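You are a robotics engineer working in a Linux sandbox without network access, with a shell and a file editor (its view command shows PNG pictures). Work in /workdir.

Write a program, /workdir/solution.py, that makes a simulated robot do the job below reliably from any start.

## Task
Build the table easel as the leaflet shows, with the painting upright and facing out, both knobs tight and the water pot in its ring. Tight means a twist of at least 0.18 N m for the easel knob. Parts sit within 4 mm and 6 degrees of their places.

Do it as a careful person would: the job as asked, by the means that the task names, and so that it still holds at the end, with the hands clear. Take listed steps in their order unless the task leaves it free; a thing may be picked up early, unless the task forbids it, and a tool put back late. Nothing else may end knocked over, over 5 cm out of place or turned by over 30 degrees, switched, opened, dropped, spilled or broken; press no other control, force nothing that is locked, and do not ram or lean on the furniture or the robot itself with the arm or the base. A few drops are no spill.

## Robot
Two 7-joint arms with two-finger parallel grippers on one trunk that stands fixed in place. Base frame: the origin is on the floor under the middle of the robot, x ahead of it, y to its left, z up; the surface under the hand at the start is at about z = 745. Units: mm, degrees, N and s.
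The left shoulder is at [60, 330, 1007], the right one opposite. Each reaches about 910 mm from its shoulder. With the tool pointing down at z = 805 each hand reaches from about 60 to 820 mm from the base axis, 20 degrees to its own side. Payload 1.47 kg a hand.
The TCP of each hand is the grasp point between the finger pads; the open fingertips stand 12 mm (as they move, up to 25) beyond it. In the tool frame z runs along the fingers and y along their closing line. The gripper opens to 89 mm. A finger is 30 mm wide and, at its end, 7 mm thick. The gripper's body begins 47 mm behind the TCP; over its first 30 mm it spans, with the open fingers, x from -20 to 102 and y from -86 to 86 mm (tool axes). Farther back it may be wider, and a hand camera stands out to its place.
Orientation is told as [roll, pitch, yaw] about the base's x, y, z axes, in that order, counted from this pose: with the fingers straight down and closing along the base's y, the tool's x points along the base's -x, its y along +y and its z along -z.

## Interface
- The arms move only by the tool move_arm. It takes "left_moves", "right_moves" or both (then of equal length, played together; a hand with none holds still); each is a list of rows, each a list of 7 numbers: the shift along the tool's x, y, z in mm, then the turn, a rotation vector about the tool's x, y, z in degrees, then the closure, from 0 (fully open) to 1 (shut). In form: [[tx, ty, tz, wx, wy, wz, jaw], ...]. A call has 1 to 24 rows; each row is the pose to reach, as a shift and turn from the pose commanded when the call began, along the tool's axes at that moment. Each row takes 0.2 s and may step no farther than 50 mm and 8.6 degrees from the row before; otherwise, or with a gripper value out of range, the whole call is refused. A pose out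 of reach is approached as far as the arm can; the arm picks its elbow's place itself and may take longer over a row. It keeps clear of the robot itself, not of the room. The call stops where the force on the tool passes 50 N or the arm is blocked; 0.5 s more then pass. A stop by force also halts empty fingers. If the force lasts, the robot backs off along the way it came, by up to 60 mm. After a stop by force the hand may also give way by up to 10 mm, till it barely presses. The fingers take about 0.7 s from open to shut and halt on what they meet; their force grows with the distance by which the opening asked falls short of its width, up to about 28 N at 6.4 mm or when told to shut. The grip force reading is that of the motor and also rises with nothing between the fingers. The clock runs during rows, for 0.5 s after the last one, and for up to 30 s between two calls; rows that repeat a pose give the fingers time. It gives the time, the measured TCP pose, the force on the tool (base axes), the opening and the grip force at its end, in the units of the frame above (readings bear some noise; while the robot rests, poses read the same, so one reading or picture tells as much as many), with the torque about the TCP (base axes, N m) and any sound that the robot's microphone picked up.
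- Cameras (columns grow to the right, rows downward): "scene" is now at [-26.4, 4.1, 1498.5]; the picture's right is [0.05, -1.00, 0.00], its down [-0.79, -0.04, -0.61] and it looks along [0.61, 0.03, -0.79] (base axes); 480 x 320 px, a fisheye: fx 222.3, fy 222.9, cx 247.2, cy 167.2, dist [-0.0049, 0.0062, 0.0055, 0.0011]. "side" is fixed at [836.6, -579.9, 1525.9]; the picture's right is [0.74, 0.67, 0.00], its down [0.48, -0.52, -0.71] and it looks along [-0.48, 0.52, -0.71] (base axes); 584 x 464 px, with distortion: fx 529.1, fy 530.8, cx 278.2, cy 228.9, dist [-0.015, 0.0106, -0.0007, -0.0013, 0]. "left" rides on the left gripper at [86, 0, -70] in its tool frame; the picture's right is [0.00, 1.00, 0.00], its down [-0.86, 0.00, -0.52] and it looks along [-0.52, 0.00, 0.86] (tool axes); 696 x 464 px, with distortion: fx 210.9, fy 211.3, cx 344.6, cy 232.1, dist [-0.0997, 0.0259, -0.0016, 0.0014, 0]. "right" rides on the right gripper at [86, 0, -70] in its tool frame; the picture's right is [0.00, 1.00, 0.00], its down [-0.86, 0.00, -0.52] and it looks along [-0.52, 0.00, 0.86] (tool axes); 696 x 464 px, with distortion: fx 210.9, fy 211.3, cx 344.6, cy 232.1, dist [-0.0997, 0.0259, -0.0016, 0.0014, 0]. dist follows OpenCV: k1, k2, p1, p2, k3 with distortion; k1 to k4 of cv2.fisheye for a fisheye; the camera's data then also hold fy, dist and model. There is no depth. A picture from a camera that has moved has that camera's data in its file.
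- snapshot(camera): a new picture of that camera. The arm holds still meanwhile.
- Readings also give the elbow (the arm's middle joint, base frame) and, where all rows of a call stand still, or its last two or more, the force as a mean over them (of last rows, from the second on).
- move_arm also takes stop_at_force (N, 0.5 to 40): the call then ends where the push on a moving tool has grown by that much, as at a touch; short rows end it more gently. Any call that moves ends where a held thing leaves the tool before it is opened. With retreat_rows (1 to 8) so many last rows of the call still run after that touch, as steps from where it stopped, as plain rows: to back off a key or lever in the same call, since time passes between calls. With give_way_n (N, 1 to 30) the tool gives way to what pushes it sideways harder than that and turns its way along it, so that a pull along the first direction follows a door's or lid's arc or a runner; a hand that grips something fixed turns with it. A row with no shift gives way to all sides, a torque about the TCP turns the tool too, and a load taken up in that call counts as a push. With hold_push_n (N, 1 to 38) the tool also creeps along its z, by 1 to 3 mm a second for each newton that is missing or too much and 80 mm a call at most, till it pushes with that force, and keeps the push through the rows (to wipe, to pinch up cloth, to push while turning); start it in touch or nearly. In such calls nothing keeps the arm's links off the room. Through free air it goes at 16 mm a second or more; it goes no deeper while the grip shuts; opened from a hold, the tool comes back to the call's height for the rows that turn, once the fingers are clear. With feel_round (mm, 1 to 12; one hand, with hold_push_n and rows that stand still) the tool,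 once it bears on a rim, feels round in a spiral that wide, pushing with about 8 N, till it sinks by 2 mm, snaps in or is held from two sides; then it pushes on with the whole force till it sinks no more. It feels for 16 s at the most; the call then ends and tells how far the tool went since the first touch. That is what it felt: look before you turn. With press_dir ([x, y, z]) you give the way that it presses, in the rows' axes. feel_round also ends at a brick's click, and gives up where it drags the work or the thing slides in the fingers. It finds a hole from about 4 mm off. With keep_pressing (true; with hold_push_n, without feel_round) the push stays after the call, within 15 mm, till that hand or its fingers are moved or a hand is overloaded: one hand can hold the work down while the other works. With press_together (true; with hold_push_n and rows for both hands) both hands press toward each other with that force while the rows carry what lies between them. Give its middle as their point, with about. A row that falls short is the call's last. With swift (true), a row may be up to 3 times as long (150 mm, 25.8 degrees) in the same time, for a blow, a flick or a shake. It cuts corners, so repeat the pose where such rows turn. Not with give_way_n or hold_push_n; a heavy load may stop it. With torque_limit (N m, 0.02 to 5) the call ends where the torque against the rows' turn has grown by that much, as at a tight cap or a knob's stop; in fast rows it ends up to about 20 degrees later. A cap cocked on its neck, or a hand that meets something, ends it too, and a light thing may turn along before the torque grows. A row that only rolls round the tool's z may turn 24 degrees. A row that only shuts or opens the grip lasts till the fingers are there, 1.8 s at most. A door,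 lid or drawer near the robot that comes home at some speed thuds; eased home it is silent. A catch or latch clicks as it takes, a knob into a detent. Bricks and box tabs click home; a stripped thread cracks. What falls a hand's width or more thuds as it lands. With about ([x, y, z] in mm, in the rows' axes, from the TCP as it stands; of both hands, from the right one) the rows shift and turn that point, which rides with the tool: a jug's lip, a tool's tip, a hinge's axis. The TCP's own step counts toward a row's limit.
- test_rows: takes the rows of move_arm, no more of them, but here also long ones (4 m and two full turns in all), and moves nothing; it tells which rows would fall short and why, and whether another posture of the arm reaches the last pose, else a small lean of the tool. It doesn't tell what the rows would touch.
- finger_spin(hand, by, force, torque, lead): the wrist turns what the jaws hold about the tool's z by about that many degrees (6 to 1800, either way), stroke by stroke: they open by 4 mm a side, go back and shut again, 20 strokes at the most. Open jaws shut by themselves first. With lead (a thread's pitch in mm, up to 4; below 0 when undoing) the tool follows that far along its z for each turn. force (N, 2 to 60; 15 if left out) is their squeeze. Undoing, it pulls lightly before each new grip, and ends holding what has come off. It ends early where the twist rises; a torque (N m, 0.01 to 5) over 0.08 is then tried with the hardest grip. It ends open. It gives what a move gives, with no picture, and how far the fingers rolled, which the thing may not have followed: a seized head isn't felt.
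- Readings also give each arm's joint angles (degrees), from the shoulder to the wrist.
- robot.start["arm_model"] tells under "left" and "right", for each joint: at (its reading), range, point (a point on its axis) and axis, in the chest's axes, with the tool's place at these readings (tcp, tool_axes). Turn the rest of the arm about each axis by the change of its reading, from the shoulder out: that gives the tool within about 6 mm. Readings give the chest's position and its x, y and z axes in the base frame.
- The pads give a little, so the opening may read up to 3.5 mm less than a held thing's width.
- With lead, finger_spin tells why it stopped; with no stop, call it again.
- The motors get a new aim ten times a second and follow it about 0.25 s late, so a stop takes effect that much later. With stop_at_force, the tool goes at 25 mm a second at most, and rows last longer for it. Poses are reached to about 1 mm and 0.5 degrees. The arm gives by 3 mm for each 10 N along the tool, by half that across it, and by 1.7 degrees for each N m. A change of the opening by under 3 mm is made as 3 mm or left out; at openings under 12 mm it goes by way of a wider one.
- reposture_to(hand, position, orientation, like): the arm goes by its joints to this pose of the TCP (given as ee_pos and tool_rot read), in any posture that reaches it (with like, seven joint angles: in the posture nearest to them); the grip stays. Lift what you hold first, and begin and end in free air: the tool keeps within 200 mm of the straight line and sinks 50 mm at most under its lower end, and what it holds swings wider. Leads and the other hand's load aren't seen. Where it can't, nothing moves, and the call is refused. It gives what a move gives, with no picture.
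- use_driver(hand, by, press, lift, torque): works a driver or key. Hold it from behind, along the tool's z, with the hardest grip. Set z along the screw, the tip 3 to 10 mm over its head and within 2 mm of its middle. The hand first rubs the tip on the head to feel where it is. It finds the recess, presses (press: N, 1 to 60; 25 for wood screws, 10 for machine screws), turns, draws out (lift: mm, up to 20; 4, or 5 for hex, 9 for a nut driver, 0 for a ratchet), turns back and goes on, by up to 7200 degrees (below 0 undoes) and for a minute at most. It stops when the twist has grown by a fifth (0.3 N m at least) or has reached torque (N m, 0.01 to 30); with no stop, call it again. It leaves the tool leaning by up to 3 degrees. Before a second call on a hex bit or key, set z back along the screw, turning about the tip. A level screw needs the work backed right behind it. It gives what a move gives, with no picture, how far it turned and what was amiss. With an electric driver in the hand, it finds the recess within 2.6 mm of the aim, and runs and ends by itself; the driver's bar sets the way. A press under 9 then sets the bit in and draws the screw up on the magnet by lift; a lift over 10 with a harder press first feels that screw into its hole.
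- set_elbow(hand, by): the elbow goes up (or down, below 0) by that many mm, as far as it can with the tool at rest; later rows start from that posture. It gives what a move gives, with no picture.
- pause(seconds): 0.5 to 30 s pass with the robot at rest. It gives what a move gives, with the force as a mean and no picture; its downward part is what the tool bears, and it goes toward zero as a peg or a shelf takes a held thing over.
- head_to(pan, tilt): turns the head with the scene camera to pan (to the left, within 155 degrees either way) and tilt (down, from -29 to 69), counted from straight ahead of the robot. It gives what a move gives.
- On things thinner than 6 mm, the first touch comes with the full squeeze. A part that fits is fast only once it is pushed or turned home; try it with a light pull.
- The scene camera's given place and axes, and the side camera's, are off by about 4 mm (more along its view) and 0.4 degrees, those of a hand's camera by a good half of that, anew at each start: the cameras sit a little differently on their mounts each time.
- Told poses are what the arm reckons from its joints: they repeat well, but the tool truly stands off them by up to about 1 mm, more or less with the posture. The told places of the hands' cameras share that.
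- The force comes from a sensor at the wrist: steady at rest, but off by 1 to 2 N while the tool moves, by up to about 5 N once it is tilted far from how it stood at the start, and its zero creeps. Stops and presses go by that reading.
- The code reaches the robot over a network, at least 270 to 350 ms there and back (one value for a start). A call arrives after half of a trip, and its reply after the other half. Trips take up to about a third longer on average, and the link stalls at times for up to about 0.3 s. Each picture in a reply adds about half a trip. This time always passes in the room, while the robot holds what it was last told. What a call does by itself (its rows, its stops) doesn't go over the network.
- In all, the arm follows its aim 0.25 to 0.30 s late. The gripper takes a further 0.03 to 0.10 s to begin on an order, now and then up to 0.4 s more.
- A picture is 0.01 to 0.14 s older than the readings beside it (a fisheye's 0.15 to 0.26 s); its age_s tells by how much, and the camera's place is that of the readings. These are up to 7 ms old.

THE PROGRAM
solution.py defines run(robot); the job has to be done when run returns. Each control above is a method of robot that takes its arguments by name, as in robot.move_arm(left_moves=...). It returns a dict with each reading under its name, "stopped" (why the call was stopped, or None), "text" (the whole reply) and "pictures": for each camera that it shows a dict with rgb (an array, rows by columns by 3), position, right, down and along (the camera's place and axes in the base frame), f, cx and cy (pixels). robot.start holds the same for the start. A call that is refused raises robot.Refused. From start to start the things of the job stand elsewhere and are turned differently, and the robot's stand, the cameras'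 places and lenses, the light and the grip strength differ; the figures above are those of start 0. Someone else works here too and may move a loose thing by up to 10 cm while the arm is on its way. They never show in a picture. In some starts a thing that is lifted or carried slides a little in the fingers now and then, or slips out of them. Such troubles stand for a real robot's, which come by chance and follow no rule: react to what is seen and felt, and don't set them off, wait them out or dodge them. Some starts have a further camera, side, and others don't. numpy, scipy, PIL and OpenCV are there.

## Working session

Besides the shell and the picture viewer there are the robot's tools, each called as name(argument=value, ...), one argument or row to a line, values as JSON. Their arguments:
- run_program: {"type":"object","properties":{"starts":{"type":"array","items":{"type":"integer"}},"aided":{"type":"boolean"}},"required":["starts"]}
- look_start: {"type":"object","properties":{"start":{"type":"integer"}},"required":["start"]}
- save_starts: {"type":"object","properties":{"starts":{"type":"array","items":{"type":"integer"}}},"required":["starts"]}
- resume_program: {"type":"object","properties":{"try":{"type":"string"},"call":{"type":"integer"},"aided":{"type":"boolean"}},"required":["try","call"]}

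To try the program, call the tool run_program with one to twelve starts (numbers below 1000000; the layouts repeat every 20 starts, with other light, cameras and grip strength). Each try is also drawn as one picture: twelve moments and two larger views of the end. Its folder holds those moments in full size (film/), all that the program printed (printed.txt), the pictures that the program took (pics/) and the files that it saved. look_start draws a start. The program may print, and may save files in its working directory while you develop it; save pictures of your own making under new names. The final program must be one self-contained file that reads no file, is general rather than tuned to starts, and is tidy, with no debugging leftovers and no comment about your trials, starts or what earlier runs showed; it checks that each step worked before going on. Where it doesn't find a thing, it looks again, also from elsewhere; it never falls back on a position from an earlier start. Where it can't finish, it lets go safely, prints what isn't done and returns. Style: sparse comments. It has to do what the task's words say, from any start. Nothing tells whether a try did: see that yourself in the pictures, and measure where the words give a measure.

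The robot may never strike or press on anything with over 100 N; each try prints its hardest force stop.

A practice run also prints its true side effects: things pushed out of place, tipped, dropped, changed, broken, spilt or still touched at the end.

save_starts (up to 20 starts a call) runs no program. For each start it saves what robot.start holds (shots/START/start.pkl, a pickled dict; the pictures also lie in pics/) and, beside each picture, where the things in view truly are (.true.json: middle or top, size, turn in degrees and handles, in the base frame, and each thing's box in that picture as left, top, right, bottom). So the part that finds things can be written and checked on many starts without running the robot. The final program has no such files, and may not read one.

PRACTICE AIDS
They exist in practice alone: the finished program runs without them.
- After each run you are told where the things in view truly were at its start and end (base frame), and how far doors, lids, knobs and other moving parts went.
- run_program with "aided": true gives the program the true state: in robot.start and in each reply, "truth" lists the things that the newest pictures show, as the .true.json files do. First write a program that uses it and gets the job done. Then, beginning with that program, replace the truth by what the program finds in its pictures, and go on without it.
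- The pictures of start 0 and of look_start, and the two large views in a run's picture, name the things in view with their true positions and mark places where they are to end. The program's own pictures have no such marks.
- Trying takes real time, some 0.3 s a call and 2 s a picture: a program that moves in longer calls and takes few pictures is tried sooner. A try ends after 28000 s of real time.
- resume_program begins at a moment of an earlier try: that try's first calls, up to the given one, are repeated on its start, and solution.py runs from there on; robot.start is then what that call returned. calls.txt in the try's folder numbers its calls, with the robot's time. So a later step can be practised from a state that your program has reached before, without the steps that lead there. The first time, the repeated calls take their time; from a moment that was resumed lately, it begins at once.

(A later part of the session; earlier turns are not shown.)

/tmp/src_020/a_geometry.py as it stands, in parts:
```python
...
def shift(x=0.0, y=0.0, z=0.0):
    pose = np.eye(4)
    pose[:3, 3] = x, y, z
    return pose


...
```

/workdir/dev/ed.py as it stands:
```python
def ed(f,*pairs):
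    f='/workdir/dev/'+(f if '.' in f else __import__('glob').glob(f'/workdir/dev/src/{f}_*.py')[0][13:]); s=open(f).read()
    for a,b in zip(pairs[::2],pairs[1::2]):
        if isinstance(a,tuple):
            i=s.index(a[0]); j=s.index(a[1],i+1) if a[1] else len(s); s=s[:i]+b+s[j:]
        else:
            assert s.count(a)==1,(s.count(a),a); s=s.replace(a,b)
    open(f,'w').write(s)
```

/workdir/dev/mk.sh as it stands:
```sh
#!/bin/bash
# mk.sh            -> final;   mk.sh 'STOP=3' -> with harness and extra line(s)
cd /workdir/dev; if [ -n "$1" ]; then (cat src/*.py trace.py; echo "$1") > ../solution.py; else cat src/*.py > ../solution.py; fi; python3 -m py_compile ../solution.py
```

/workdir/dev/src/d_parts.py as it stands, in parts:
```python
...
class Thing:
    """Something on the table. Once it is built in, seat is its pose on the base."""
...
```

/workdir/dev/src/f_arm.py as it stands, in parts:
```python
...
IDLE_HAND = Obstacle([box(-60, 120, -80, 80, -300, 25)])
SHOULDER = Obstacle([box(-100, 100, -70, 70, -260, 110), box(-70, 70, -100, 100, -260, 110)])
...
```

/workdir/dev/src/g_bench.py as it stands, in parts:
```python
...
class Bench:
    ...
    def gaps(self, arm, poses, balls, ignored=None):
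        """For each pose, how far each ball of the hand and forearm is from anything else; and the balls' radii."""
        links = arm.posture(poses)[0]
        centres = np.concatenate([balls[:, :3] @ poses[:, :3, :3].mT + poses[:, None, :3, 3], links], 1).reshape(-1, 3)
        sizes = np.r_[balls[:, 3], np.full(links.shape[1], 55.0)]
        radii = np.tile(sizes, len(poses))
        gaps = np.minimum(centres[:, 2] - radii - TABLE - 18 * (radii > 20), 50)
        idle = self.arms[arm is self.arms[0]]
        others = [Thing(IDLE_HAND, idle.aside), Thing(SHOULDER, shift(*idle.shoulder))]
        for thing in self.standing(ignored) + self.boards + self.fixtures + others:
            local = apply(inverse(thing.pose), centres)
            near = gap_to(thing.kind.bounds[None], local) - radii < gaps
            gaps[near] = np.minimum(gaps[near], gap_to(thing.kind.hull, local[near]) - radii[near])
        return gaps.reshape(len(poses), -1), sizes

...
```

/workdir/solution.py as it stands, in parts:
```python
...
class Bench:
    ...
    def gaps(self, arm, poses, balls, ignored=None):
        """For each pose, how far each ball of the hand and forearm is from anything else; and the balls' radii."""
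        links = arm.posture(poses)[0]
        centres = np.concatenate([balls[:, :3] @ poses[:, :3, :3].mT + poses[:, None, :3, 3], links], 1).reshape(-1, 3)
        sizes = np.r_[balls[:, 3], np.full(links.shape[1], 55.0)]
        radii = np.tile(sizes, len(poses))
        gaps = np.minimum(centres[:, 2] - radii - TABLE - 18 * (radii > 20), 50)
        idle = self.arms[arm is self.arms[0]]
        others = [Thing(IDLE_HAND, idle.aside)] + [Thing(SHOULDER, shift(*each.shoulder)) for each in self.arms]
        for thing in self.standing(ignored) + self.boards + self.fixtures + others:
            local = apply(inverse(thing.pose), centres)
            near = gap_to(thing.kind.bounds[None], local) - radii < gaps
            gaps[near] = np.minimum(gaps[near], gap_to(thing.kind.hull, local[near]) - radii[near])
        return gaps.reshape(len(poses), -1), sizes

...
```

```bash
cd /workdir/dev; python3 - <<'E'
from ed import ed
ed('g',"[Thing(IDLE_HAND, idle.aside)] + [Thing(SHOULDER, shift(*each.shoulder)) for each in self.arms]","[Thing(IDLE_HAND, idle.aside), Thing(SHOULDER, shift(*idle.shoulder))]")
E
(timeout 560 python3 mock.py 'range(20)' > /tmp/m1.txt 2>&1 &); cat src/a_*.py src/b_*.py src/c_*.py
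```

```text
"""Builds the table easel: looks with the hand cameras, fits the parts by sight and by feel."""
import collections
import contextlib
import functools
import itertools

import cv2
import numpy as np
from scipy.optimize import least_squares
from scipy.spatial import KDTree
from scipy.spatial.transform import Rotation

HANDS = ("left", "right")
EX, EY, EZ = np.eye(3)


# ---------------------------------------------------------------- geometry (4 x 4 poses, mm, degrees)

def shift(x=0.0, y=0.0, z=0.0):
    pose = np.eye(4)
    pose[:3, 3] = x, y, z
    return pose


def turn(axis, degrees=1.0):
    pose = np.eye(4)
    pose[:3, :3] = cv2.Rodrigues(np.radians(degrees) * np.asarray(axis, float))[0]
    return pose


def inverse(pose):
    return np.linalg.inv(pose)


def apply(pose, points):
    return np.asarray(points, float) @ pose[:3, :3].T + pose[:3, 3]


def placed(pose, position):
    pose = pose.copy()
    pose[:3, 3] = position
    return pose


def raised(pose, height):
    return shift(z=height) @ pose


def flat(position, yaw):
    return placed(turn(EZ, yaw), position)


def dot(a, b):
    return np.einsum("...i,...i", a, b)


def length(vectors):
    return np.sqrt(dot(vectors, vectors))


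def unit(vectors):
    return vectors / np.maximum(length(vectors), 1e-9)[..., None]


def across(vectors, axes):
    """The directions that the vectors have square to the axes."""
    return unit(vectors - dot(vectors, axes)[..., None] * axes)


def wrap(angle, period=360.0):
    return (angle + period / 2) % period - period / 2


def heading(vector):
    return np.degrees(np.arctan2(vector[1], vector[0]))


def yaw_of(pose):
    return heading(pose[:3, 0])


def tilt_of(pose):
    return np.degrees(np.arccos(np.clip(pose[2, 2], -1, 1)))


def turn_vector(pose):
    return Rotation.from_matrix(pose[:3, :3]).as_rotvec(degrees=True)


def distance(a, b):
    return length(a[:3, 3] - b[:3, 3])


def angle_between(a, b):
    return length(turn_vector(inverse(a) @ b))


def blend(a, b, share):
    return placed(a @ turn(turn_vector(inverse(a) @ b), share), a[:3, 3] + share * (b[:3, 3] - a[:3, 3]))


def twist(step):
    return placed(turn(step[3:], np.degrees(1.0)), step[:3])


def untwist(pose):
    return np.r_[pose[:3, 3], np.radians(turn_vector(pose))]


def aligning(a, b):
    """The least turn that takes direction a to direction b."""
    axis = np.cross(a, b)
    return turn(unit(axis), np.degrees(np.arctan2(length(axis), np.dot(a, b))))


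def about(point, rotation):
    return shift(*point) @ rotation @ shift(*-np.asarray(point, float))


DOWN = turn(EY, 180)


def tool_pose(position, yaw, pitch=0.0):
    return flat(position, yaw) @ turn(EY, pitch) @ DOWN


def lean_and_yaw(tool):
    lean = aligning(-EZ, tool[:3, 2])
    return np.r_[turn_vector(lean), yaw_of(inverse(lean) @ tool @ DOWN)]


# ---------------------------------------------------------------- shapes

def box(x0, x1, y0, y1, z0, z1):
    return np.array([[min(x0, x1), min(y0, y1), z0], [max(x0, x1), max(y0, y1), z1]], float)


def pierced(solid, *holes):
    """The boxes that are left of a box when the holes are cut out."""
    pieces = [solid]
    for hole in holes:
        rest = []
        for piece in pieces:
            if (piece[0] >= hole[1]).any() or (piece[1] <= hole[0]).any():
                rest.append(piece)
                continue
            piece = piece.copy()
            for axis, side in itertools.product((2, 1, 0), (0, 1)):
                if piece[0, axis] < hole[side, axis] < piece[1, axis]:
                    rest.append(piece.copy())
                    rest[-1][1 - side, axis] = piece[side, axis] = hole[side, axis]
        pieces = rest
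    return pieces


def square(x, y, size, z0=-99.0, z1=999.0):
    return box(x - size / 2, x + size / 2, y - size / 2, y + size / 2, z0, z1)


def inside(boxes, points):
    return ((points[:, None] > boxes[:, 0]) & (points[:, None] < boxes[:, 1])).all(2).any(1)


def crossing(boxes, points, eye):
    """Which of the sight lines from the points to the eye pass through a box."""
    ray = eye - points
    ray = np.where(np.abs(ray) < 1e-9, 1e-9, ray)
    near, far = 0, 1
    for axis in range(3):
        a, b = ((boxes[:, side, axis, None] - points[:, axis]) / ray[:, axis] for side in (0, 1))
        near, far = np.maximum(near, np.minimum(a, b)), np.minimum(far, np.maximum(a, b))
    return (near < far).any(0)


def lattice(boxes, step):
    """The middles of cells, about a step wide, that fill the boxes."""
    cells = []
    for low, high in boxes:
        counts = np.maximum(np.round((high - low) / step), 1).astype(int)
        cells.append(low + (np.indices(counts).reshape(3, -1).T + 0.5) / counts * (high - low))
    return np.concatenate(cells)


def gap_to(boxes, points):
    """How far each point lies outside the nearest of the boxes."""
    centres, halves = boxes.mean(1).T[..., None], np.ptp(boxes, axis=1).T[..., None] / 2
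    beyond = np.abs(points.T[:, None] - centres) - halves
    return (np.sqrt((np.maximum(beyond, 0) ** 2).sum(0)) + np.minimum(beyond.max(0), 0)).min(0)


class Shape:
    """Boxes, upright cylinders (x, y, radius, z0, z1) and flat rims (x, y, radius, z, facing up or down).

    The last cylinder may end in a dome of the given height. Fillers are boxes that show no edges.
    """

    def __init__(self, boxes=(), cylinders=(), rims=(), dome=0.0, fillers=(), spacing=3.0):
        self.boxes = np.array(boxes, float).reshape(-1, 2, 3)
        self.opaque = np.array(list(boxes) + list(fillers), float).reshape(-1, 2, 3)
        self.cylinders, self.dome, self.spacing = cylinders, dome, spacing
        self.hull = np.array(list(self.opaque) + [square(x, y, 2 * r, a, b) for x, y, r, a, b in cylinders])
        self.hull[-1, 1, 2] += dome
        self.bounds = np.array([self.hull[:, 0].min(0), self.hull[:, 1].max(0)])
        self.middle, self.radius = self.bounds.mean(0), length(np.ptp(self.bounds, axis=0)) / 2
        rims = list(rims) + [(x, y, r, z, up) for x, y, r, a, b in cylinders for z, up in ((a, -1), (b, 1))]
        rims = rims[:-1] if dome else rims
        edges = [self.box_edges(axis) for axis in range(3) if len(self.boxes)] + [self.rim(*rim) for rim in rims]
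        self.points, self.tangents, self.outward = (np.concatenate(part) for part in zip(*edges))

    def lowest(self, pose):
        """The height of the lowest point."""
        corners = [corner for piece in self.opaque for corner in itertools.product(*piece.T)]
        lowest = apply(pose, np.r_[self.points, np.reshape(corners, (-1, 3))])[:, 2].min()
        if self.dome and pose[2, 2] < 0:
            x, y, radius, _, z = self.cylinders[-1]
            lowest = min(lowest, apply(pose, [x, y, z])[2] - length(pose[2, :3] * [radius, radius, self.dome]))
        return lowest

    def box_edges(self, axis):
        u, v = (axis + 1) % 3, (axis + 2) % 3
        quarters = np.zeros((4, 3))
        quarters[:, [u, v]] = list(itertools.product((-1, 1), repeat=2))
        cuts = np.unique(self.boxes[:, :, axis])
        points, outward = [], []
        for line in sorted({(b[i, u], b[j, v]) for b in self.boxes for i in (0, 1) for j in (0, 1)}):
            probes = np.zeros((len(cuts) - 1, 3))
            probes[:, [u, v]], probes[:, axis] = line, (cuts[1:] + cuts[:-1]) / 2
            filled = np.array([inside(self.boxes, probes + 0.01 * q) for q in quarters]).T
            for pattern, run in itertools.groupby(range(len(probes)), lambda i: tuple(filled[i])):
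                run = list(run)
                start, end = cuts[run[0]], cuts[run[-1] + 1]
                if sum(pattern) % 2 and end - start > 3:
                    count = max(1, round((end - start) / self.spacing) - 1)
                    for along in np.linspace(start, end, count + 2)[1:-1]:
                        points.append(np.where(np.arange(3) == axis, along, probes[0]))
                        outward.append(-quarters[list(pattern)].sum(0))
        points = np.reshape(points, (-1, 3))
        return points, np.tile(np.eye(3)[axis], (len(points), 1)), np.reshape(outward, (-1, 3))

    def rim(self, x, y, radius, z, up):
        angles = np.linspace(0, 2 * np.pi, max(12, int(2 * np.pi * radius / self.spacing)), endpoint=False)
        radial = np.c_[np.cos(angles), np.sin(angles), 0 * angles]
        return [x, y, z] + radius * radial, np.cross(EZ, radial), radial + up * EZ

    def hides(self, points, eye, margin=0.0):
        hidden = crossing(self.opaque + [[-margin], [margin]], points, eye)
        ray = eye - points
        ray[np.abs(ray) < 1e-9] = 1e-9
        for x, y, radius, z0, z1 in self.cylinders:
            offset = points[:, :2] - [x, y]
            a, b = (ray[:, :2] ** 2).sum(1), (ray[:, :2] * offset).sum(1)
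            root = np.sqrt(np.maximum(b * b - a * ((offset ** 2).sum(1) - (radius + margin) ** 2), 0))
            ends = np.sort((np.array([[z0 - margin], [z1 + margin]]) - points[:, 2]) / ray[:, 2], axis=0)
            near, far = np.maximum((-b - root) / a, ends[0]), np.minimum((-b + root) / a, ends[1])
            hidden |= (near < far) & (far > 0) & (near < 1)
        return hidden

    def outline(self, eye):
        """Points and tangents of the edges that show from the eye."""
        parts = [(self.points, self.tangents, self.outward)]
        for x, y, radius, z0, z1 in self.cylinders:
            toward = (eye - [x, y, 0]) * [1, 1, 0]
            cosine = radius / max(length(toward), 1e-6)
            if cosine < 0.9:
                heights = np.linspace(z0, z1, max(3, round((z1 - z0) / self.spacing) + 1))[1:-1]
                for side in (-1, 1):
                    radial = cosine * unit(toward) + side * np.sqrt(1 - cosine ** 2) * np.cross(EZ, unit(toward))
                    points = [x, y, 0] + radius * radial + heights[:, None] * EZ
                    parts.append((points, 0 * points + EZ, 0 * points + radial))
        if self.dome:
            parts.append(self.dome_outline(eye))
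        points, tangents, outward = (np.concatenate(part) for part in zip(*parts))
        shown = ~self.hides(points + 0.05 * outward, eye)
        return points[shown], tangents[shown]

    def dome_outline(self, eye):
        x, y, radius, _, z = self.cylinders[-1]
        scale = np.array([radius, radius, self.dome])
        toward = (eye - [x, y, z]) / scale
        depth = min(1 / length(toward), 0.9)
        circle, tangents, _ = self.rim(0, 0, radius, 0, 0)
        facing = aligning(EZ, unit(toward))
        radial = apply(facing, circle / radius * np.sqrt(1 - depth ** 2) + depth * EZ)
        upper = radial[:, 2] > 0
        return ([x, y, z] + radial * scale)[upper], unit(apply(facing, tangents) * scale)[upper], radial[upper]


# ---------------------------------------------------------------- pictures and edge fitting

OAK, WALNUT, PALE, GREY, WHITE, BLUE, YELLOW, GREEN, STEEL = range(9)


def ramp(values, start, end):
    return np.clip((values - start) / (end - start), 0, 1)


class View:
    """A hand camera's picture. mount is a list that holds the camera's present correction."""

    def __init__(self, picture, mount):
        self.mount, self.rgb = mount, picture["rgb"]
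        self.told = placed(np.eye(4), picture["position"])
        axes = np.column_stack([picture[name] for name in ("right", "down", "along")])
        self.told[:3, :3] = Rotation.from_matrix(axes).as_matrix()
        self.focal = np.array([picture["f"], picture.get("fy", picture["f"])])
        self.centre = np.array([picture["cx"], picture["cy"]])
        self.dist = np.array(picture.get("dist", np.zeros(5)), float)
        self.image = cv2.GaussianBlur(64 * self.rgb.astype(np.uint16), (0, 0), 0.6)
        self.blockers = []

    @property
    def pose(self):
        return self.told @ self.mount[0]

    @property
    def eye(self):
        return self.pose[:3, 3]

    def project(self, points):
        local = apply(inverse(self.pose), points)
        depth = np.maximum(local[..., 2], 1e-3)
        x, y = local[..., 0] / depth, local[..., 1] / depth
        k1, k2, p1, p2, k3 = self.dist
        r2 = np.minimum(x * x + y * y, 25)
        scale = 1 + r2 * (k1 + r2 * (k2 + r2 * k3))
        bent = [x * scale + 2 * p1 * x * y + p2 * (r2 + 2 * x * x), y * scale + p1 * (r2 + 2 * y * y) + 2 * p2 * x * y]
        return np.clip(self.centre + self.focal * np.stack(bent, -1), -9000, 9000)

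    def rays(self, pixels):
        bent = (np.reshape(pixels, (-1, 1, 2)) - self.centre) / self.focal
        straight = cv2.undistortPointsIter(bent, np.eye(3), self.dist, None, None, (cv2.TERM_CRITERIA_COUNT, 20, 0))
        return unit(np.c_[straight[:, 0], np.ones(len(bent))]) @ self.pose[:3, :3].T

    def at_height(self, pixels, z):
        rays = self.rays(pixels)
        return self.eye + rays * ((z - self.eye[2]) / rays[:, 2:])

    def sample(self, pixels):
        grid = np.asarray(pixels, np.float32).reshape(len(pixels), -1, 2)
        values = cv2.remap(self.image, grid, None, cv2.INTER_CUBIC, borderMode=cv2.BORDER_REPLICATE)
        return values.reshape(*pixels.shape[:-1], 3) / np.float32(64)

    def shows(self, points, others=()):
        pixels = self.project(points)
        shown = ((pixels > 4) & (pixels < np.array(self.rgb.shape[1::-1]) - 5)).all(-1)
        for shape, pose, margin in self.blockers + [(shape, pose, 1.0) for shape, pose in others]:
            back = inverse(pose)
            shown[shown] = ~shape.hides(apply(back, points[shown]), apply(back, self.eye), margin)
        return shown

    def tones(self):
        """The logarithm of the colours, counted from the table's grey."""
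        pixels = self.image[:len(self.image) // 2:4, ::4].reshape(-1, 3) / 64
        brightness, saturation = pixels.mean(1), np.ptp(pixels, axis=1) / (pixels.max(1) + 1)
        bright = brightness >= 0.5 * np.percentile(brightness, 90)
        saturation[pixels.max(1) > 250] += 0.2
        grey = np.median(pixels[bright & (saturation <= np.percentile(saturation[bright], 30))], axis=0)
        return np.log((self.image / np.float32(64) + 3) / np.float32(grey + 3)).astype(np.float16)

    def colours(self):
        """How well each pixel matches each of the colours from OAK to STEEL, from 0 to 255."""
        red, green, blue = cv2.split(self.tones.astype(np.float32))
        light, warm, sunny = (red + green + blue) / 3, red - green, green - blue
        plain = ramp(np.abs(warm), 0.12, 0.06) * ramp(np.abs(sunny), 0.14, 0.07)
        return cv2.merge([cv2.convertScaleAbs(match, alpha=255) for match in (
            ramp(warm, 0.1, 0.2) * ramp(sunny, 0.12, 0.22) * ramp(sunny, 0.65, 0.5),
            ramp(warm, 0.06, 0.14) * ramp(light, -0.05, -0.3) * ramp(warm - sunny, -0.06, 0.03),
            ramp(sunny, 0.04, 0.12) * ramp(light, -0.25, 0) * ramp(warm, 0.22, 0.16) * ramp(sunny, 0.5, 0.35),
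            plain * ramp(light, -0.7, -0.4),
            plain * ramp(light, 0, 0.2),
            ramp(blue - red, 0.05, 0.25),
            ramp(sunny, 0.4, 0.6) * ramp(warm, -0.08, -0.02),
            ramp(warm, 0.03, -0.05) * ramp(sunny, 0.15, 0.3),
            ramp(np.abs(warm), 0.16, 0.08) * ramp(np.abs(sunny), 0.22, 0.1) * ramp(light, 0.1, -0.25))])

    def match(self, colour, points):
        """How well the picture matches the colour at those of the points that it shows."""
        columns, rows = np.round(self.project(points[self.shows(points)])).astype(int).T
        return self.colours[rows, columns, colour] / 255


def step_between(a, b):
    """How much two colours differ, with tint counted strongly, and how bright they are."""
    change, level = b - a, np.maximum(a + b, 0) / 2 + 12
    tint = change - level * (change.sum(-1) / level.sum(-1))[..., None]
    return np.sqrt((change ** 2).mean(-1) + 6 * (tint ** 2).mean(-1)), level.mean(-1) + 20


class Edges:
    """Where a view shows edges near the outline of a shape at a pose."""

    def __init__(self, view, shape, pose, reach, others=(), keep=None):
        points, tangents = shape.outline(apply(inverse(pose), view.eye))
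        shown = view.shows(apply(pose, points), others)
        points, tangents = points[shown], tangents[shown]
        pixels = view.project(apply(pose, points))
        along = view.project(apply(pose, points + tangents)) - pixels
        normals = unit(along)[:, ::-1] * [1, -1]
        stretch = np.maximum(0.6 * shape.spacing * length(along), 1.0)
        pairs = KDTree(pixels).query_pairs(2 * reach + 5, output_type="ndarray")
        i, j = np.r_[pairs, pairs[:, ::-1]].T
        apart = ((pixels[j] - pixels[i]) * normals[i]).sum(1)
        beside = ((np.abs(((pixels[j] - pixels[i]) * unit(along)[i]).sum(1)) < stretch[j])
                  & (np.abs((normals[i] * normals[j]).sum(1)) > 0.8)
                  & (length(np.cross(points[j] - points[i], tangents[i])) > 1.4))
        above, below = room = np.full((2, len(points)), 99.0)
        np.minimum.at(room, ((apart[beside] < 0).astype(int), i[beside]), np.abs(apart[beside]))
        chosen = (np.maximum(above, below) > 2.5) & (True if keep is None else keep(points))
        self.view, self.points, self.normals = view, points[chosen], normals[chosen]
        self.weights = (np.clip(shape.spacing * length(along) / 3, 0, 1)
                        * np.clip(np.minimum(above, below) / 3.5, 0.4, 1) ** 3)[chosen]
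        self.found, self.offsets, self.strength = pixels[chosen], np.zeros(chosen.sum()), np.zeros(chosen.sum())
        if chosen.any():
            self.search(reach, above[chosen], below[chosen])

    def search(self, reach, above, below):
        steps = np.arange(-np.ceil(reach) - 1.5, np.ceil(reach) + 1.6, 0.5)
        sideways = self.normals[:, ::-1] * [1, -1]
        grid = (self.found[:, None, None] + steps[:, None, None] * self.normals[:, None, None]
                + np.array([-1.3, 0, 1.3])[:, None] * sideways[:, None, None])
        colours = self.view.sample(grid)
        profile = colours.mean(2)
        slope, level = step_between(profile[:, :-2], profile[:, 2:])
        slant = np.sqrt(((colours[:, 2:-2, 2] - colours[:, 2:-2, 0]) ** 2).mean(2)) / 2.6
        before, here, after, steps = slope[:, :-2], slope[:, 1:-1], slope[:, 2:], steps[2:-2]
        contrast = np.maximum(here - slant - 0.7, 0) / level[:, 1:-1]
        strength = contrast ** 2 / (contrast ** 2 + 0.04 ** 2) * ((here >= before) & (here > after))
        own = (steps < np.maximum(0.6 * above, 1.5)[:, None]) & (-steps < np.maximum(0.6 * below, 1.5)[:, None])
        merit = strength * contrast ** 0.3 * np.exp(-(steps / reach) ** 2) * np.where(own, 1, 0.4)
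        best = np.arange(len(merit)), merit.argmax(1)
        bend = np.minimum(before[best] - 2 * here[best] + after[best], -1e-6)
        self.offsets = steps[best[1]] + np.clip(0.25 * (before[best] - after[best]) / bend, -0.3, 0.3)
        self.strength = strength[best]
        self.found = self.found + self.offsets[:, None] * self.normals

    def misses(self, pose):
        """How far each found edge lies from its place (pixels), and how that changes with a shift of its point."""
        world = apply(pose, self.points)
        pixels = self.view.project(world)
        gradient = ((self.view.project(world[:, None] + 0.1 * np.eye(3)) - pixels[:, None]) * self.normals[:, None])
        return ((self.found - pixels) * self.normals).sum(1), world, gradient.sum(2) * 10


def leverage(pose, points, gradient):
    """Gradients by a shift of the points, turned into gradients by a twist of the pose."""
    rotation = pose[:3, :3]
    return np.c_[gradient @ rotation, np.cross(points - pose[:3, 3], gradient) @ rotation]


def slack(mm, degrees):
    return np.r_[np.broadcast_to(mm, 3), np.radians(np.broadcast_to(degrees, 3))]


def fit(shape, pose, views, freedom=slack(20, 20), reaches=(6, 4, 2.5, 1.5), others=(), keep=None):
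    """Moves the pose, as far as its freedom lets it, till the outline lies on edges in the views."""
    prior = pose
    for reach in reaches:
        found = [Edges(view, shape, pose, reach, others, keep) for view in views]
        for _ in range(3):
            normal, pull = np.diag(freedom ** -2.0), -untwist(inverse(prior) @ pose) / freedom ** 2
            for edges in found:
                miss, world, gradient = edges.misses(pose)
                rows = leverage(pose, world, gradient)
                weights = edges.weights * edges.strength / (1 + (miss / (0.4 * reach)) ** 2) ** 2
                normal, pull = normal + rows.T @ (weights[:, None] * rows), pull + rows.T @ (weights * miss)
            pose = pose @ twist(np.linalg.solve(normal, pull))
    return pose


def sweep(shape, poses, views, others=(), keep=None):
    """That one of many poses, all near the first, which lays the outline on the clearest edges."""
    poses, scores = np.asarray(poses), np.zeros(len(poses))
    for edges in (Edges(view, shape, poses[0], 1, others, keep) for view in views):
        if len(edges.points):
            pixels = edges.view.project(edges.points @ poses[:, :3, :3].mT + poses[:, None, :3, 3])
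            slope, level = step_between(*(edges.view.sample(pixels + side * edges.normals) for side in (-1, 1)))
            scores += (slope / (slope + 0.15 * level)) @ edges.weights
    return poses[scores.argmax()]


def agreement(shape, pose, views, others=(), keep=None):
    """The share of the outline that the views bear out, and how much of it they show."""
    found = [Edges(view, shape, pose, 2, others, keep) for view in views]
    hits = sum((edges.weights * edges.strength * np.exp(-(edges.offsets / 1.2) ** 2)).sum() for edges in found)
    shown = sum(edges.weights.sum() for edges in found)
    return hits / (shown + 1.5), shown
```

```bash
cd /workdir/dev; cat src/d_*.py src/e_*.py
```

```text
# ---------------------------------------------------------------- the kit (origins on the underside, front is -y)

class Kind(Shape):
    """A shape with a name, the number of turns that leave it alike and the other ways in which it may lie.

    paint is its colour throughout, or pairs of a colour and of points just outside its surface.
    """

    def __init__(self, name, paint, fold, tipped, *solids, **details):
        super().__init__(*solids, **details)
        self.name, self.paint, self.fold = name, paint, fold
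        self.rests = [np.eye(4)] + [turn(axis, degrees) for axis, degrees in tipped]
        self.alike = [turn(EZ, 360 * i / fold) for i in range(fold)]
        self.cells = lattice(self.hull, 3 * self.spacing)

    def period(self, pose):
        """The turn about the vertical that leaves it alike, lying so."""
        return 360 / self.fold if abs(pose[2, 2]) > 0.7 else 360

    def painted(self, eye):
        if isinstance(self.paint, int):
            return [(self.paint, self.cells)]
        return [(colour, points[~self.hides(points, eye)]) for colour, points in self.paint]


class Obstacle(Shape):
    """Boxes to keep clear of."""

    def __init__(self, boxes):
        self.hull = self.opaque = np.array(boxes)
        self.bounds, self.cylinders = np.array([self.hull[:, 0].min(0), self.hull[:, 1].max(0)]), ()


class Thing:
    """Something on the table. Once it is built in, seat is its pose on the base."""

    def __init__(self, kind, pose, merit=0.0, fallen=False):
        self.kind, self.pose, self.merit, self.fallen = kind, pose, merit, fallen
        self.seat, self.tries, self.failed_grasps = None, 0, []

    @property
    def middle(self):
        return apply(self.pose, self.kind.middle)


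def circle(radius, z, count=8):
    return np.array([apply(turn(EZ, 360 * i / count), [radius, 0, z]) for i in range(count)])


def stripe(y, z):
    return np.linspace([-60, y, z], [60, y, z], 9)


TABLE, SPAN, SOCKET_Y, RING_Y = 745.0, 55.0, 14.0, -61.0
SIDES, ROUND, SMALL = (-1, 1), 24, 40
HOLES = [square(s * SPAN, 0, 16.5) for s in SIDES]
FLOWERS = [(WHITE, stripe(0, 119.1)), (GREEN, stripe(-7.4, 21)), (BLUE, stripe(-7.4, 111)),
           (YELLOW, circle(11, -7.4)[:, [0, 2, 1]] + 82 * EZ)]
ROLLED = [(EX, 90), (EX, -90), (EX, 180)]

BASE = Kind("base", OAK, 1, [],
            [piece for s in SIDES for piece in pierced(box(s * 39, s * 71, -89, 89, 0, 28),
                                                       square(s * SPAN, SOCKET_Y, 15.6, 6))]
            + [box(-39, 39, -89, 89, 0, 6), box(-39, 39, 54, 84, 0, 22), box(-39, 39, -86, -36, 0, 18)],
            rims=[(0, RING_Y, 18, 18.5, 1)], spacing=4)
UPRIGHT = Kind("upright",
               [(OAK, np.concatenate([circle(7.7, z, 4) for z in (80, 120, 160, 200, 208)] + [circle(4.3, 218.2)])),
                (STEEL, np.concatenate([circle(3.1, z, 6) for z in (221, 227, 233)]))], 4,
               [(EY, 90), (EY, 82), (EY, 98)],
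               [square(0, 0, 15, 0, 210), square(0, 0, 10, 217.9, 218)], [(0, 0, 2.9, 218, 237)],
               fillers=[square(0, 0, 12.5, 210, 214), square(0, 0, 10, 214, 218)])
STUD = Shape([square(0, 0, 15, 203, 210)], [(0, 0, 2.9, 218, 236.8)], fillers=UPRIGHT.opaque, spacing=1.5)
RISER = Kind("riser", WALNUT, 4, [(EY, 90)], pierced(square(0, 0, 32, 0, 22), square(0, 0, 16.5)), spacing=2)
LEDGE = Kind("ledge", OAK, 1, ROLLED, pierced(box(-90, 90, -13, 18, 0, 24), *HOLES)
             + [box(-90, 90, -38, -13, 0, 12), box(-90, 90, -38, -31, 0, 20)])
PAINTING = Kind("painting", FLOWERS, 1, [(EX, -90)], [box(-75, 75, -7.3, 7.3, 0, 119)], spacing=4)
CLAMP = Kind("clamp bar", WALNUT, 1, ROLLED, pierced(box(-75, 75, -13, 13, 5, 35), *HOLES)
             + [box(-75, 75, -40, -13, 9, 18), box(-75, 75, -40, -35, 0, 18)])
RAIL = Kind("head rail", OAK, 2, [(EX, 90)], [box(-75, 75, -12, 12, 0, 10)],
            rims=[(s * SPAN, 0, 3.75, z, up) for s in SIDES for z, up in ((0, -1), (10, 1))])
KNOB = Kind("knob", [(WALNUT, np.r_[circle(14.2, 12), circle(8, 24), circle(12, 3.8)]), (YELLOW, circle(6.5, -0.2, 12))],
            ROUND, [(EY, 90), (EY, 180)], cylinders=[(0, 0, 9, 0, 4), (0, 0, 14, 4, 19)],
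            rims=[(0, 0, 3.8, 0, -1)], dome=6, spacing=2)
POT = Kind("water pot", [(BLUE, np.r_[circle(17.2, 20, 10), circle(15.5, 35.7, 10), circle(8, -0.2, 10)])],
           ROUND, [(EY, 90), (EY, 180)], cylinders=[(0, 0, 17, 0, 35.5)], rims=[(0, 0, 13.5, 35.5, 1)])
BOARD = Kind("board", PALE, 2, [], [box(-120, 120, -150, 150, 0, 8)], spacing=10)
LEAFLET = Obstacle([box(-228, 228, -5, 305, -200, 5)])
HOLDER = Obstacle([box(-60, 60, -17.5, 17.5, 0, 25)])
SLOT = Obstacle([box(-56, 56, s * 9, s * 17, 0, 18) for s in SIDES])


# ---------------------------------------------------------------- finding things on the table

SURE, LIKELY = 0.58, 0.14


def nearest_views(views, point, count):
    showing = [view for view in views if view.shows(point[None])[0]]
    return sorted(showing, key=lambda view: length(view.eye - point))[:count]


def overlap(kind, pose, thing):
    return (gap_to(thing.kind.hull, apply(inverse(thing.pose) @ pose, kind.cells)) < 1).mean()


def outlines(things):
    return [(thing.kind, thing.pose) for thing in things]


def at_ends(points):
    """The foot and the stud are all that tells a lying upright from other long edges."""
    return np.abs(points[:, 2] - 105) > 104


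def likeness(kind, pose, views, others=()):
    """How like the thing the views look there (0 to 1), and the weight of the evidence for just this pose."""
    share, shown = agreement(kind, pose, views, others)
    if kind is UPRIGHT and tilt_of(pose) > 30:
        share *= 0.5 + 0.5 * ramp(agreement(kind, pose, views, others, at_ends)[0], 0.2, 0.6)
    matches = np.concatenate([view.match(colour, apply(pose, points)) for view in views
                              for colour, points in kind.painted(apply(inverse(pose), view.eye))] + [[0.3]])
    return share * (0.3 + 0.7 * matches.mean()), shown * (share - 0.35) + 2 * (matches - 0.3).sum() * (
        not isinstance(kind.paint, int))


def best_fit(kind, poses, views, others, freedom=slack(5, 6)):
    poses = [fit(kind, pose, views, freedom, (4, 2.5, 1.5), others) for pose in poses]
    rated = np.array([likeness(kind, pose, views, others) for pose in poses])
    best = rated[:, 1].argmax()
    return Thing(kind, poses[best], rated[best, 0])


def levelled(thing, views, others, rests=()):
    """The thing lying level, as it is or in one of the rests, unless the views clearly show that it leans."""
    kind, up = thing.kind, thing.pose[:3, np.abs(thing.pose[2, :3]).argmax()]
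    poses = [about(thing.middle, aligning(up, np.sign(up[2]) * EZ)) @ thing.pose]
    poses += [flat(thing.middle + z * EZ, yaw) @ rest @ shift(*-kind.middle)
              for rest in rests for yaw in np.arange(0, kind.period(rest), 30) for z in (-2, 3)]
    poses = [fit(kind, pose, views, slack(5, 0.05 + 8 * np.abs(pose[2, :3])), (4, 2.5), others) for pose in poses]
    level = best_fit(kind, poses, views, others, slack(3, 0.1))
    return level if level.merit > 0.9 * thing.merit else thing


def polish(thing, views, others):
    """Fits from the thing's pose and from a little beside it, till that leads nowhere else."""
    kind, fallen, nudges = thing.kind, thing.fallen, [np.eye(4)]
    for axis, side in itertools.product(np.eye(3), SIDES):
        lever = length(np.cross(kind.points - kind.middle, axis)).max()
        nudges += [shift(*8 * side * axis), about(kind.middle, turn(axis, side * min(400 / lever, 28)))]
    sight = unit(thing.middle - np.mean([view.eye for view in views], axis=0))
    starts = [shift(*depth * sight) @ thing.pose for depth in (0, -20, -10, 10, 20)]
    vertical = np.eye(3)[np.abs(thing.pose[2, :3]).argmax()]
    reverse = about(kind.middle, turn(vertical, kind.period(thing.pose) / 2))
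    rolls = [about(kind.middle, turn(EX, angle) @ turn(EZ, end)) for angle in range(0, 360, 45) for end in (0, 180)
             if fallen and kind in (LEDGE, CLAMP, RAIL)]
    thing = best_fit(kind, starts + [thing.pose @ reverse], views, others)
    for _ in range(4):
        starts = [thing.pose @ nudge for nudge in nudges]
        while rolls:
            starts.append(fit(kind, thing.pose @ rolls.pop(), views, slack(6, 8), (10, 6), others))
        if kind is UPRIGHT and tilt_of(thing.pose) > 30:
            starts += [sweep(kind, [pose @ shift(z=z) for z in np.arange(first, first + 40, 0.5)], views, others, at_ends)
                       for pose in (thing.pose, thing.pose @ reverse) for first in range(-100, 100, 40)]
        before, thing = thing, best_fit(kind, starts, views, others)
        if thing.merit < before.merit + 0.01:
            break
    thing = levelled(thing, views, others, kind.rests if kind.fold == ROUND else ())
    return Thing(kind, thing.pose, thing.merit, fallen)


def has_room(thing, others):
    return (thing.kind.lowest(thing.pose) > TABLE - 12
            and all(overlap(thing.kind, thing.pose, other) < 0.15 for other in others if isinstance(other.kind, Kind)))


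def borrows_edges(thing, views, others):
    """Whether much of the thing's outline only lies on the outlines of other things."""
    def pixels(view, part):
        points = apply(part.pose, part.kind.outline(apply(inverse(part.pose), view.eye))[0])
        return view.project(points[view.shows(points)])

    shared = [[False]]
    for view in views:
        taken = [pixels(view, other) for other in others if isinstance(other.kind, Kind)] + [[(0, 0)]]
        shared.append(KDTree(np.concatenate(taken)).query(pixels(view, thing))[0] < 1.8)
    return np.concatenate(shared).mean() > 0.44


def grades(values):
    return np.clip(15 * values + 0.5, 0, 15).astype(np.uint8)


class Chart:
    """Edges and colours of several views, laid over one another on level sheets above the table.

    A sheet has a layer for each colour, one for upright edges and one for each direction of level edges.
    """

    CELL, STEP, UPRIGHT, LEVEL, TURNS = 3.0, 4.0, 9, 10, 16

    def __init__(self, views, low, high):
        self.views, self.low, self.sheets = views, np.array(low, float), {}
        self.size = 4 * np.ceil((np.array(high) - low) / self.CELL / 4).astype(int)
        self.sights = [self.sight(view) for view in views]
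        top = np.uint8(self.sheet(0)[GREY] + self.sheet(0)[PALE] > 8)
        top = cv2.morphologyEx(top, cv2.MORPH_OPEN, np.ones((7, 7)))
        self.top = cv2.fillConvexPoly(top, cv2.convexHull(cv2.findNonZero(top)), 1) if top.any() else top + 1

    @staticmethod
    def sight(view):
        """A picture of brightness, of tint, and of where the hand and its load leave the sight free."""
        height, width = view.rgb.shape[:2]
        pixels = np.stack(np.meshgrid(np.arange(3.5, width, 8), np.arange(3.5, height, 8)), -1)
        free = view.shows(view.eye + 400 * view.rays(pixels)).reshape(pixels.shape[:2]).astype(np.float32)
        red, green, blue = cv2.split(cv2.GaussianBlur(view.tones.astype(np.float32), (0, 0), 0.6))
        return (1000 * cv2.merge([green, 1.7 * (red - blue), cv2.resize(free, (width, height))])).astype(np.int16)

    def sheet(self, height):
        level = round(height / self.STEP)
        if level not in self.sheets:
            self.sheets[level] = self.lay(TABLE + level * self.STEP)
        return self.sheets[level]

    def lay(self, z):
        cells = self.low + self.CELL * (4 * np.moveaxis(np.indices(self.size // 4), 0, -1) + 1.5)
        points = np.dstack([cells, np.full(cells.shape[:2], z)])
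        total, level, upright, colours = 0.3, 0, 0, 0
        for view, sight in zip(self.views, self.sights):
            ray = points - view.eye
            grid, way, weight = (cv2.resize(np.float32(part), None, fx=4, fy=4)
                                 for part in (view.project(points), unit(ray[..., :2]), (400 / length(ray)) ** 3))
            *tones, free = cv2.split(cv2.remap(sight, grid, None, cv2.INTER_LINEAR))
            weight *= free > 990
            tensor = sum((cv2.Scharr(tone, cv2.CV_32F, 0, 1) + 1j * cv2.Scharr(tone, cv2.CV_32F, 1, 0)) ** 2
                         for tone in tones)
            edges = tensor * (-weight / (np.abs(tensor) + 2800 ** 2))
            total, level = total + weight, level + edges
            upright = upright + (edges * (way[..., 0] - 1j * way[..., 1]) ** 2).real
            colours = colours + weight[..., None] * cv2.remap(view.colours, grid, None, cv2.INTER_NEAREST)
        edges = [upright] + [(level * np.complex64(np.exp(-2j * np.pi * i / self.TURNS))).real
                             for i in range(self.TURNS)]
        edges = [grades(layer / total) for layer in edges]
        return ([grades(layer / (255 * total)) for layer in cv2.split(colours)]
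                + [(layer + cv2.dilate(layer, None) + 1) // 2 for layer in edges])

    def marks(self, kind, rest):
        """What the sheets should show of a thing lying so: groups of marks, each a point, a layer and a direction."""
        if kind is UPRIGHT and tilt_of(rest) > 30:
            halves = np.split(apply(rest, np.linspace(5 * EZ, 205 * EZ, 16)), 2)
            return ([[(point + [0, 8 * side, 4], self.LEVEL, 0) for point in half for side in SIDES] for half in halves]
                    + [[(point, OAK, None) for point in half] for half in halves])
        eye = apply(inverse(rest), [1, 2, 9000])
        points, tangents = kind.outline(eye)
        points, tangents = apply(rest, points), tangents @ rest[:3, :3].T
        below = (length(points[:, None, :2] - points[:, :2]) < 0.7 * kind.spacing) & (points[:, 2:] < points[:, 2] - 2)
        level = (np.abs(tangents[:, 2]) < 0.5) & ~below.any(1) & (points[:, 2] < 150)
        lengthwise = np.abs(tangents[:, 0]) > 0.7
        groups = [[(point, self.LEVEL, heading(tangent)) for point, tangent in zip(points[chosen], tangents[chosen])]
                  for chosen in (level & lengthwise, level & ~lengthwise)]
        upright = apply(rest, kind.points[np.abs(kind.tangents @ rest[2, :3]) > 0.99])
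        groups.append([(point - EZ * (point[2] % 40), self.UPRIGHT, None) for point in upright if point[2] > 80])
        groups.append([(point - EZ * (point[2] > 40) * wrap(point[2], 40), colour, None)
                       for colour, spots in kind.painted(eye) for point in apply(rest, spots)])
        choose = np.random.default_rng(0).permutation
        return [[group[i] for i in choose(len(group))[:17]] for group in groups if group]

    def gather(self, marks, yaw, lift):
        """For each cell, how well the marks are borne out if the thing lies there."""
        total = np.zeros(self.size, np.uint8)
        offsets = np.round(apply(turn(EZ, yaw), [mark[0] for mark in marks])[:, :2] / self.CELL).astype(int)
        windows = np.c_[np.maximum(-offsets, 0), np.maximum(offsets, 0), np.maximum(self.size - np.abs(offsets), 0)]
        for (point, layer, way), (a, b, c, d, h, w) in zip(marks, windows.tolist()):
            layer += 0 if way is None else round((way + yaw) / 180 * self.TURNS) % self.TURNS
            total[a:a + h, b:b + w] += self.sheet(point[2] + lift)[layer][c:c + h, d:d + w]
        return cv2.LUT(total, np.float32(np.log(np.arange(256) / (15 * len(marks)) + 0.1)))

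    def guesses(self, kind, known, fallen):
        """Poses at the places that look most like the thing, the best first."""
        rests = kind.rests if fallen or kind.radius < SMALL else kind.rests[:1]
        lifts = (0,) if kind is BOARD else (0, 8, 16, 28, 40) if fallen else (0, 8, 16)
        found = []
        for rest in rests:
            rest = shift(*-apply(rest, kind.middle)[:2], -kind.lowest(rest)) @ rest
            period = kind.period(rest)
            yaws = np.linspace(0, period, int(np.ceil(period * min(kind.radius, 150) / 340)), endpoint=False)
            groups, trials = self.marks(kind, rest), list(itertools.product(yaws, lifts))
            best, which = np.full(self.size, -99, np.float32), np.zeros(self.size, np.int16)
            for index, trial in enumerate(trials):
                score = sum(self.gather(marks, *trial) for marks in groups)
                which[score > best] = index
                best = np.maximum(best, score)
            best = np.exp(best / len(groups)) * self.top
            for _ in range(14 + 14 * fallen):
                i, j = np.unravel_index(best.argmax(), best.shape)
                yaw, lift = trials[which[i, j]]
                place = [*self.low + self.CELL * np.array([i, j]), TABLE + lift]
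                found.append((float(best[i, j]), flat(place, yaw) @ rest))
                best[max(i - 7, 0):i + 8, max(j - 7, 0):j + 8] = 0
        return [pose for _, pose in sorted(found, key=lambda guess: -guess[0])
                if all(overlap(kind, pose, thing) < 0.15 + 0.2 * fallen for thing in known)]

    def find(self, kind, count, known, fallen=False):
        """The things of this kind that the views show, besides the known ones. Fallen ones may lie any way."""
        guesses, found = self.guesses(kind, known, fallen), []
        for _ in range(count + 4 + 4 * fallen):
            if not guesses or sum(thing.merit > SURE for thing in found) >= count:
                break
            middle = apply(guesses[0], kind.middle)
            views = nearest_views(self.views, middle, 4)
            poses = [pose for pose in guesses if length(apply(pose, kind.middle) - middle) < 16]
            poses += [about(middle, turn(EZ, 180)) @ pose for pose in poses if kind.period(pose) == 360]
            thing = best_fit(kind, poses, views, outlines(known))
            thing.fallen = fallen
            if fallen and thing.merit > LIKELY:
                thing = polish(thing, views, outlines(known))
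                thing.merit *= not borrows_edges(thing, views, known)
            found += [thing] * bool(has_room(thing, known))
            guesses = [guess for guess in guesses if length(apply(guess, kind.middle) - middle) >= 16
                       and (thing.merit < SURE or overlap(kind, guess, thing) < 0.15)]
        things = []
        for thing in sorted(found, key=lambda thing: -thing.merit):
            if thing.merit > LIKELY and has_room(thing, things):
                things.append(thing)
        return things[:count]

    def bare_spots(self):
        """Places on the table's top, well in from its edge."""
        inner = cv2.erode(self.top, np.ones((45, 45)), borderValue=0)
        return [np.r_[self.low + self.CELL * 16 * cell, TABLE] for cell in np.argwhere(inner[::16, ::16])]

    def cloth(self):
        """A cover for the large yellow patches, which are not of the kit."""
        patches = cv2.morphologyEx(np.uint8(self.sheet(32)[YELLOW] > 8), cv2.MORPH_OPEN, np.ones((15, 15)))
        places = self.low + self.CELL * (6 * np.argwhere(patches[3::6, 3::6]) + 3)
        cover = [square(x, y, 40, 0, 75) for x, y in places]
        return [Thing(Obstacle(cover), shift(z=TABLE))] if cover else []


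def find_leaflet(views):
    """The leaflet leans behind the kit: its foot is a long step from the table's grey up to white."""
    points = lattice([box(500, 980, -600, 600, TABLE, TABLE)], 3).reshape(160, 400, 3)
    steps, total = 0, 0.5
    for view in views:
        pixels = np.float32(view.project(points))
        tones, grey = np.log(np.maximum(view.sample(pixels), 5)), cv2.remap(view.colours[..., GREY], pixels, None, 1)
        shown = view.shows(points)
        shown &= np.roll(shown, 5, 0) & np.roll(shown, -3, 0)
        rise = cv2.dilate((np.roll(tones, -1, 0) - np.roll(tones, 1, 0)).min(2), np.ones((3, 1)))
        steps, total = steps + shown * (ramp(rise, 0.02, 0.12) * np.roll(grey, 5, 0) / 255 - 0.2), total + shown
    found = []
    for yaw in np.arange(-40, 41, 1.5):
        end = np.round(70 * turn(EZ, yaw)[1::-1, 1]).astype(int)
        line = cv2.line(np.zeros((141, 141)), (70 - end).tolist(), (70 + end).tolist(), 1)
        score = cv2.filter2D(steps / total, -1, line / line.sum(), borderType=cv2.BORDER_CONSTANT)
        found.append((score.max(), yaw, score.argmax()))
    score, yaw, cell = max(found)
    return [Thing(LEAFLET, flat(points.reshape(-1, 3)[cell], yaw - 90) @ turn(EX, 62))] if score > 0.15 else []
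```

```bash
cd /workdir/dev; sleep 45; grep -v -i -e gimbal -e self.call /tmp/m1.txt; pgrep -f mock.py; ./mk.sh 'STOP=99; MAXT=2400; MAXR=4000'; df -h /workdir | tail -1
```

```text
2 kn:r0/0*,r0/0
3 kn:r0/0*,r1/0
10 kn:r1/15*,r0/0
16 kn:r0/15*,r0/0
/dev/vda        252G  7.8G   74G  10% /
```

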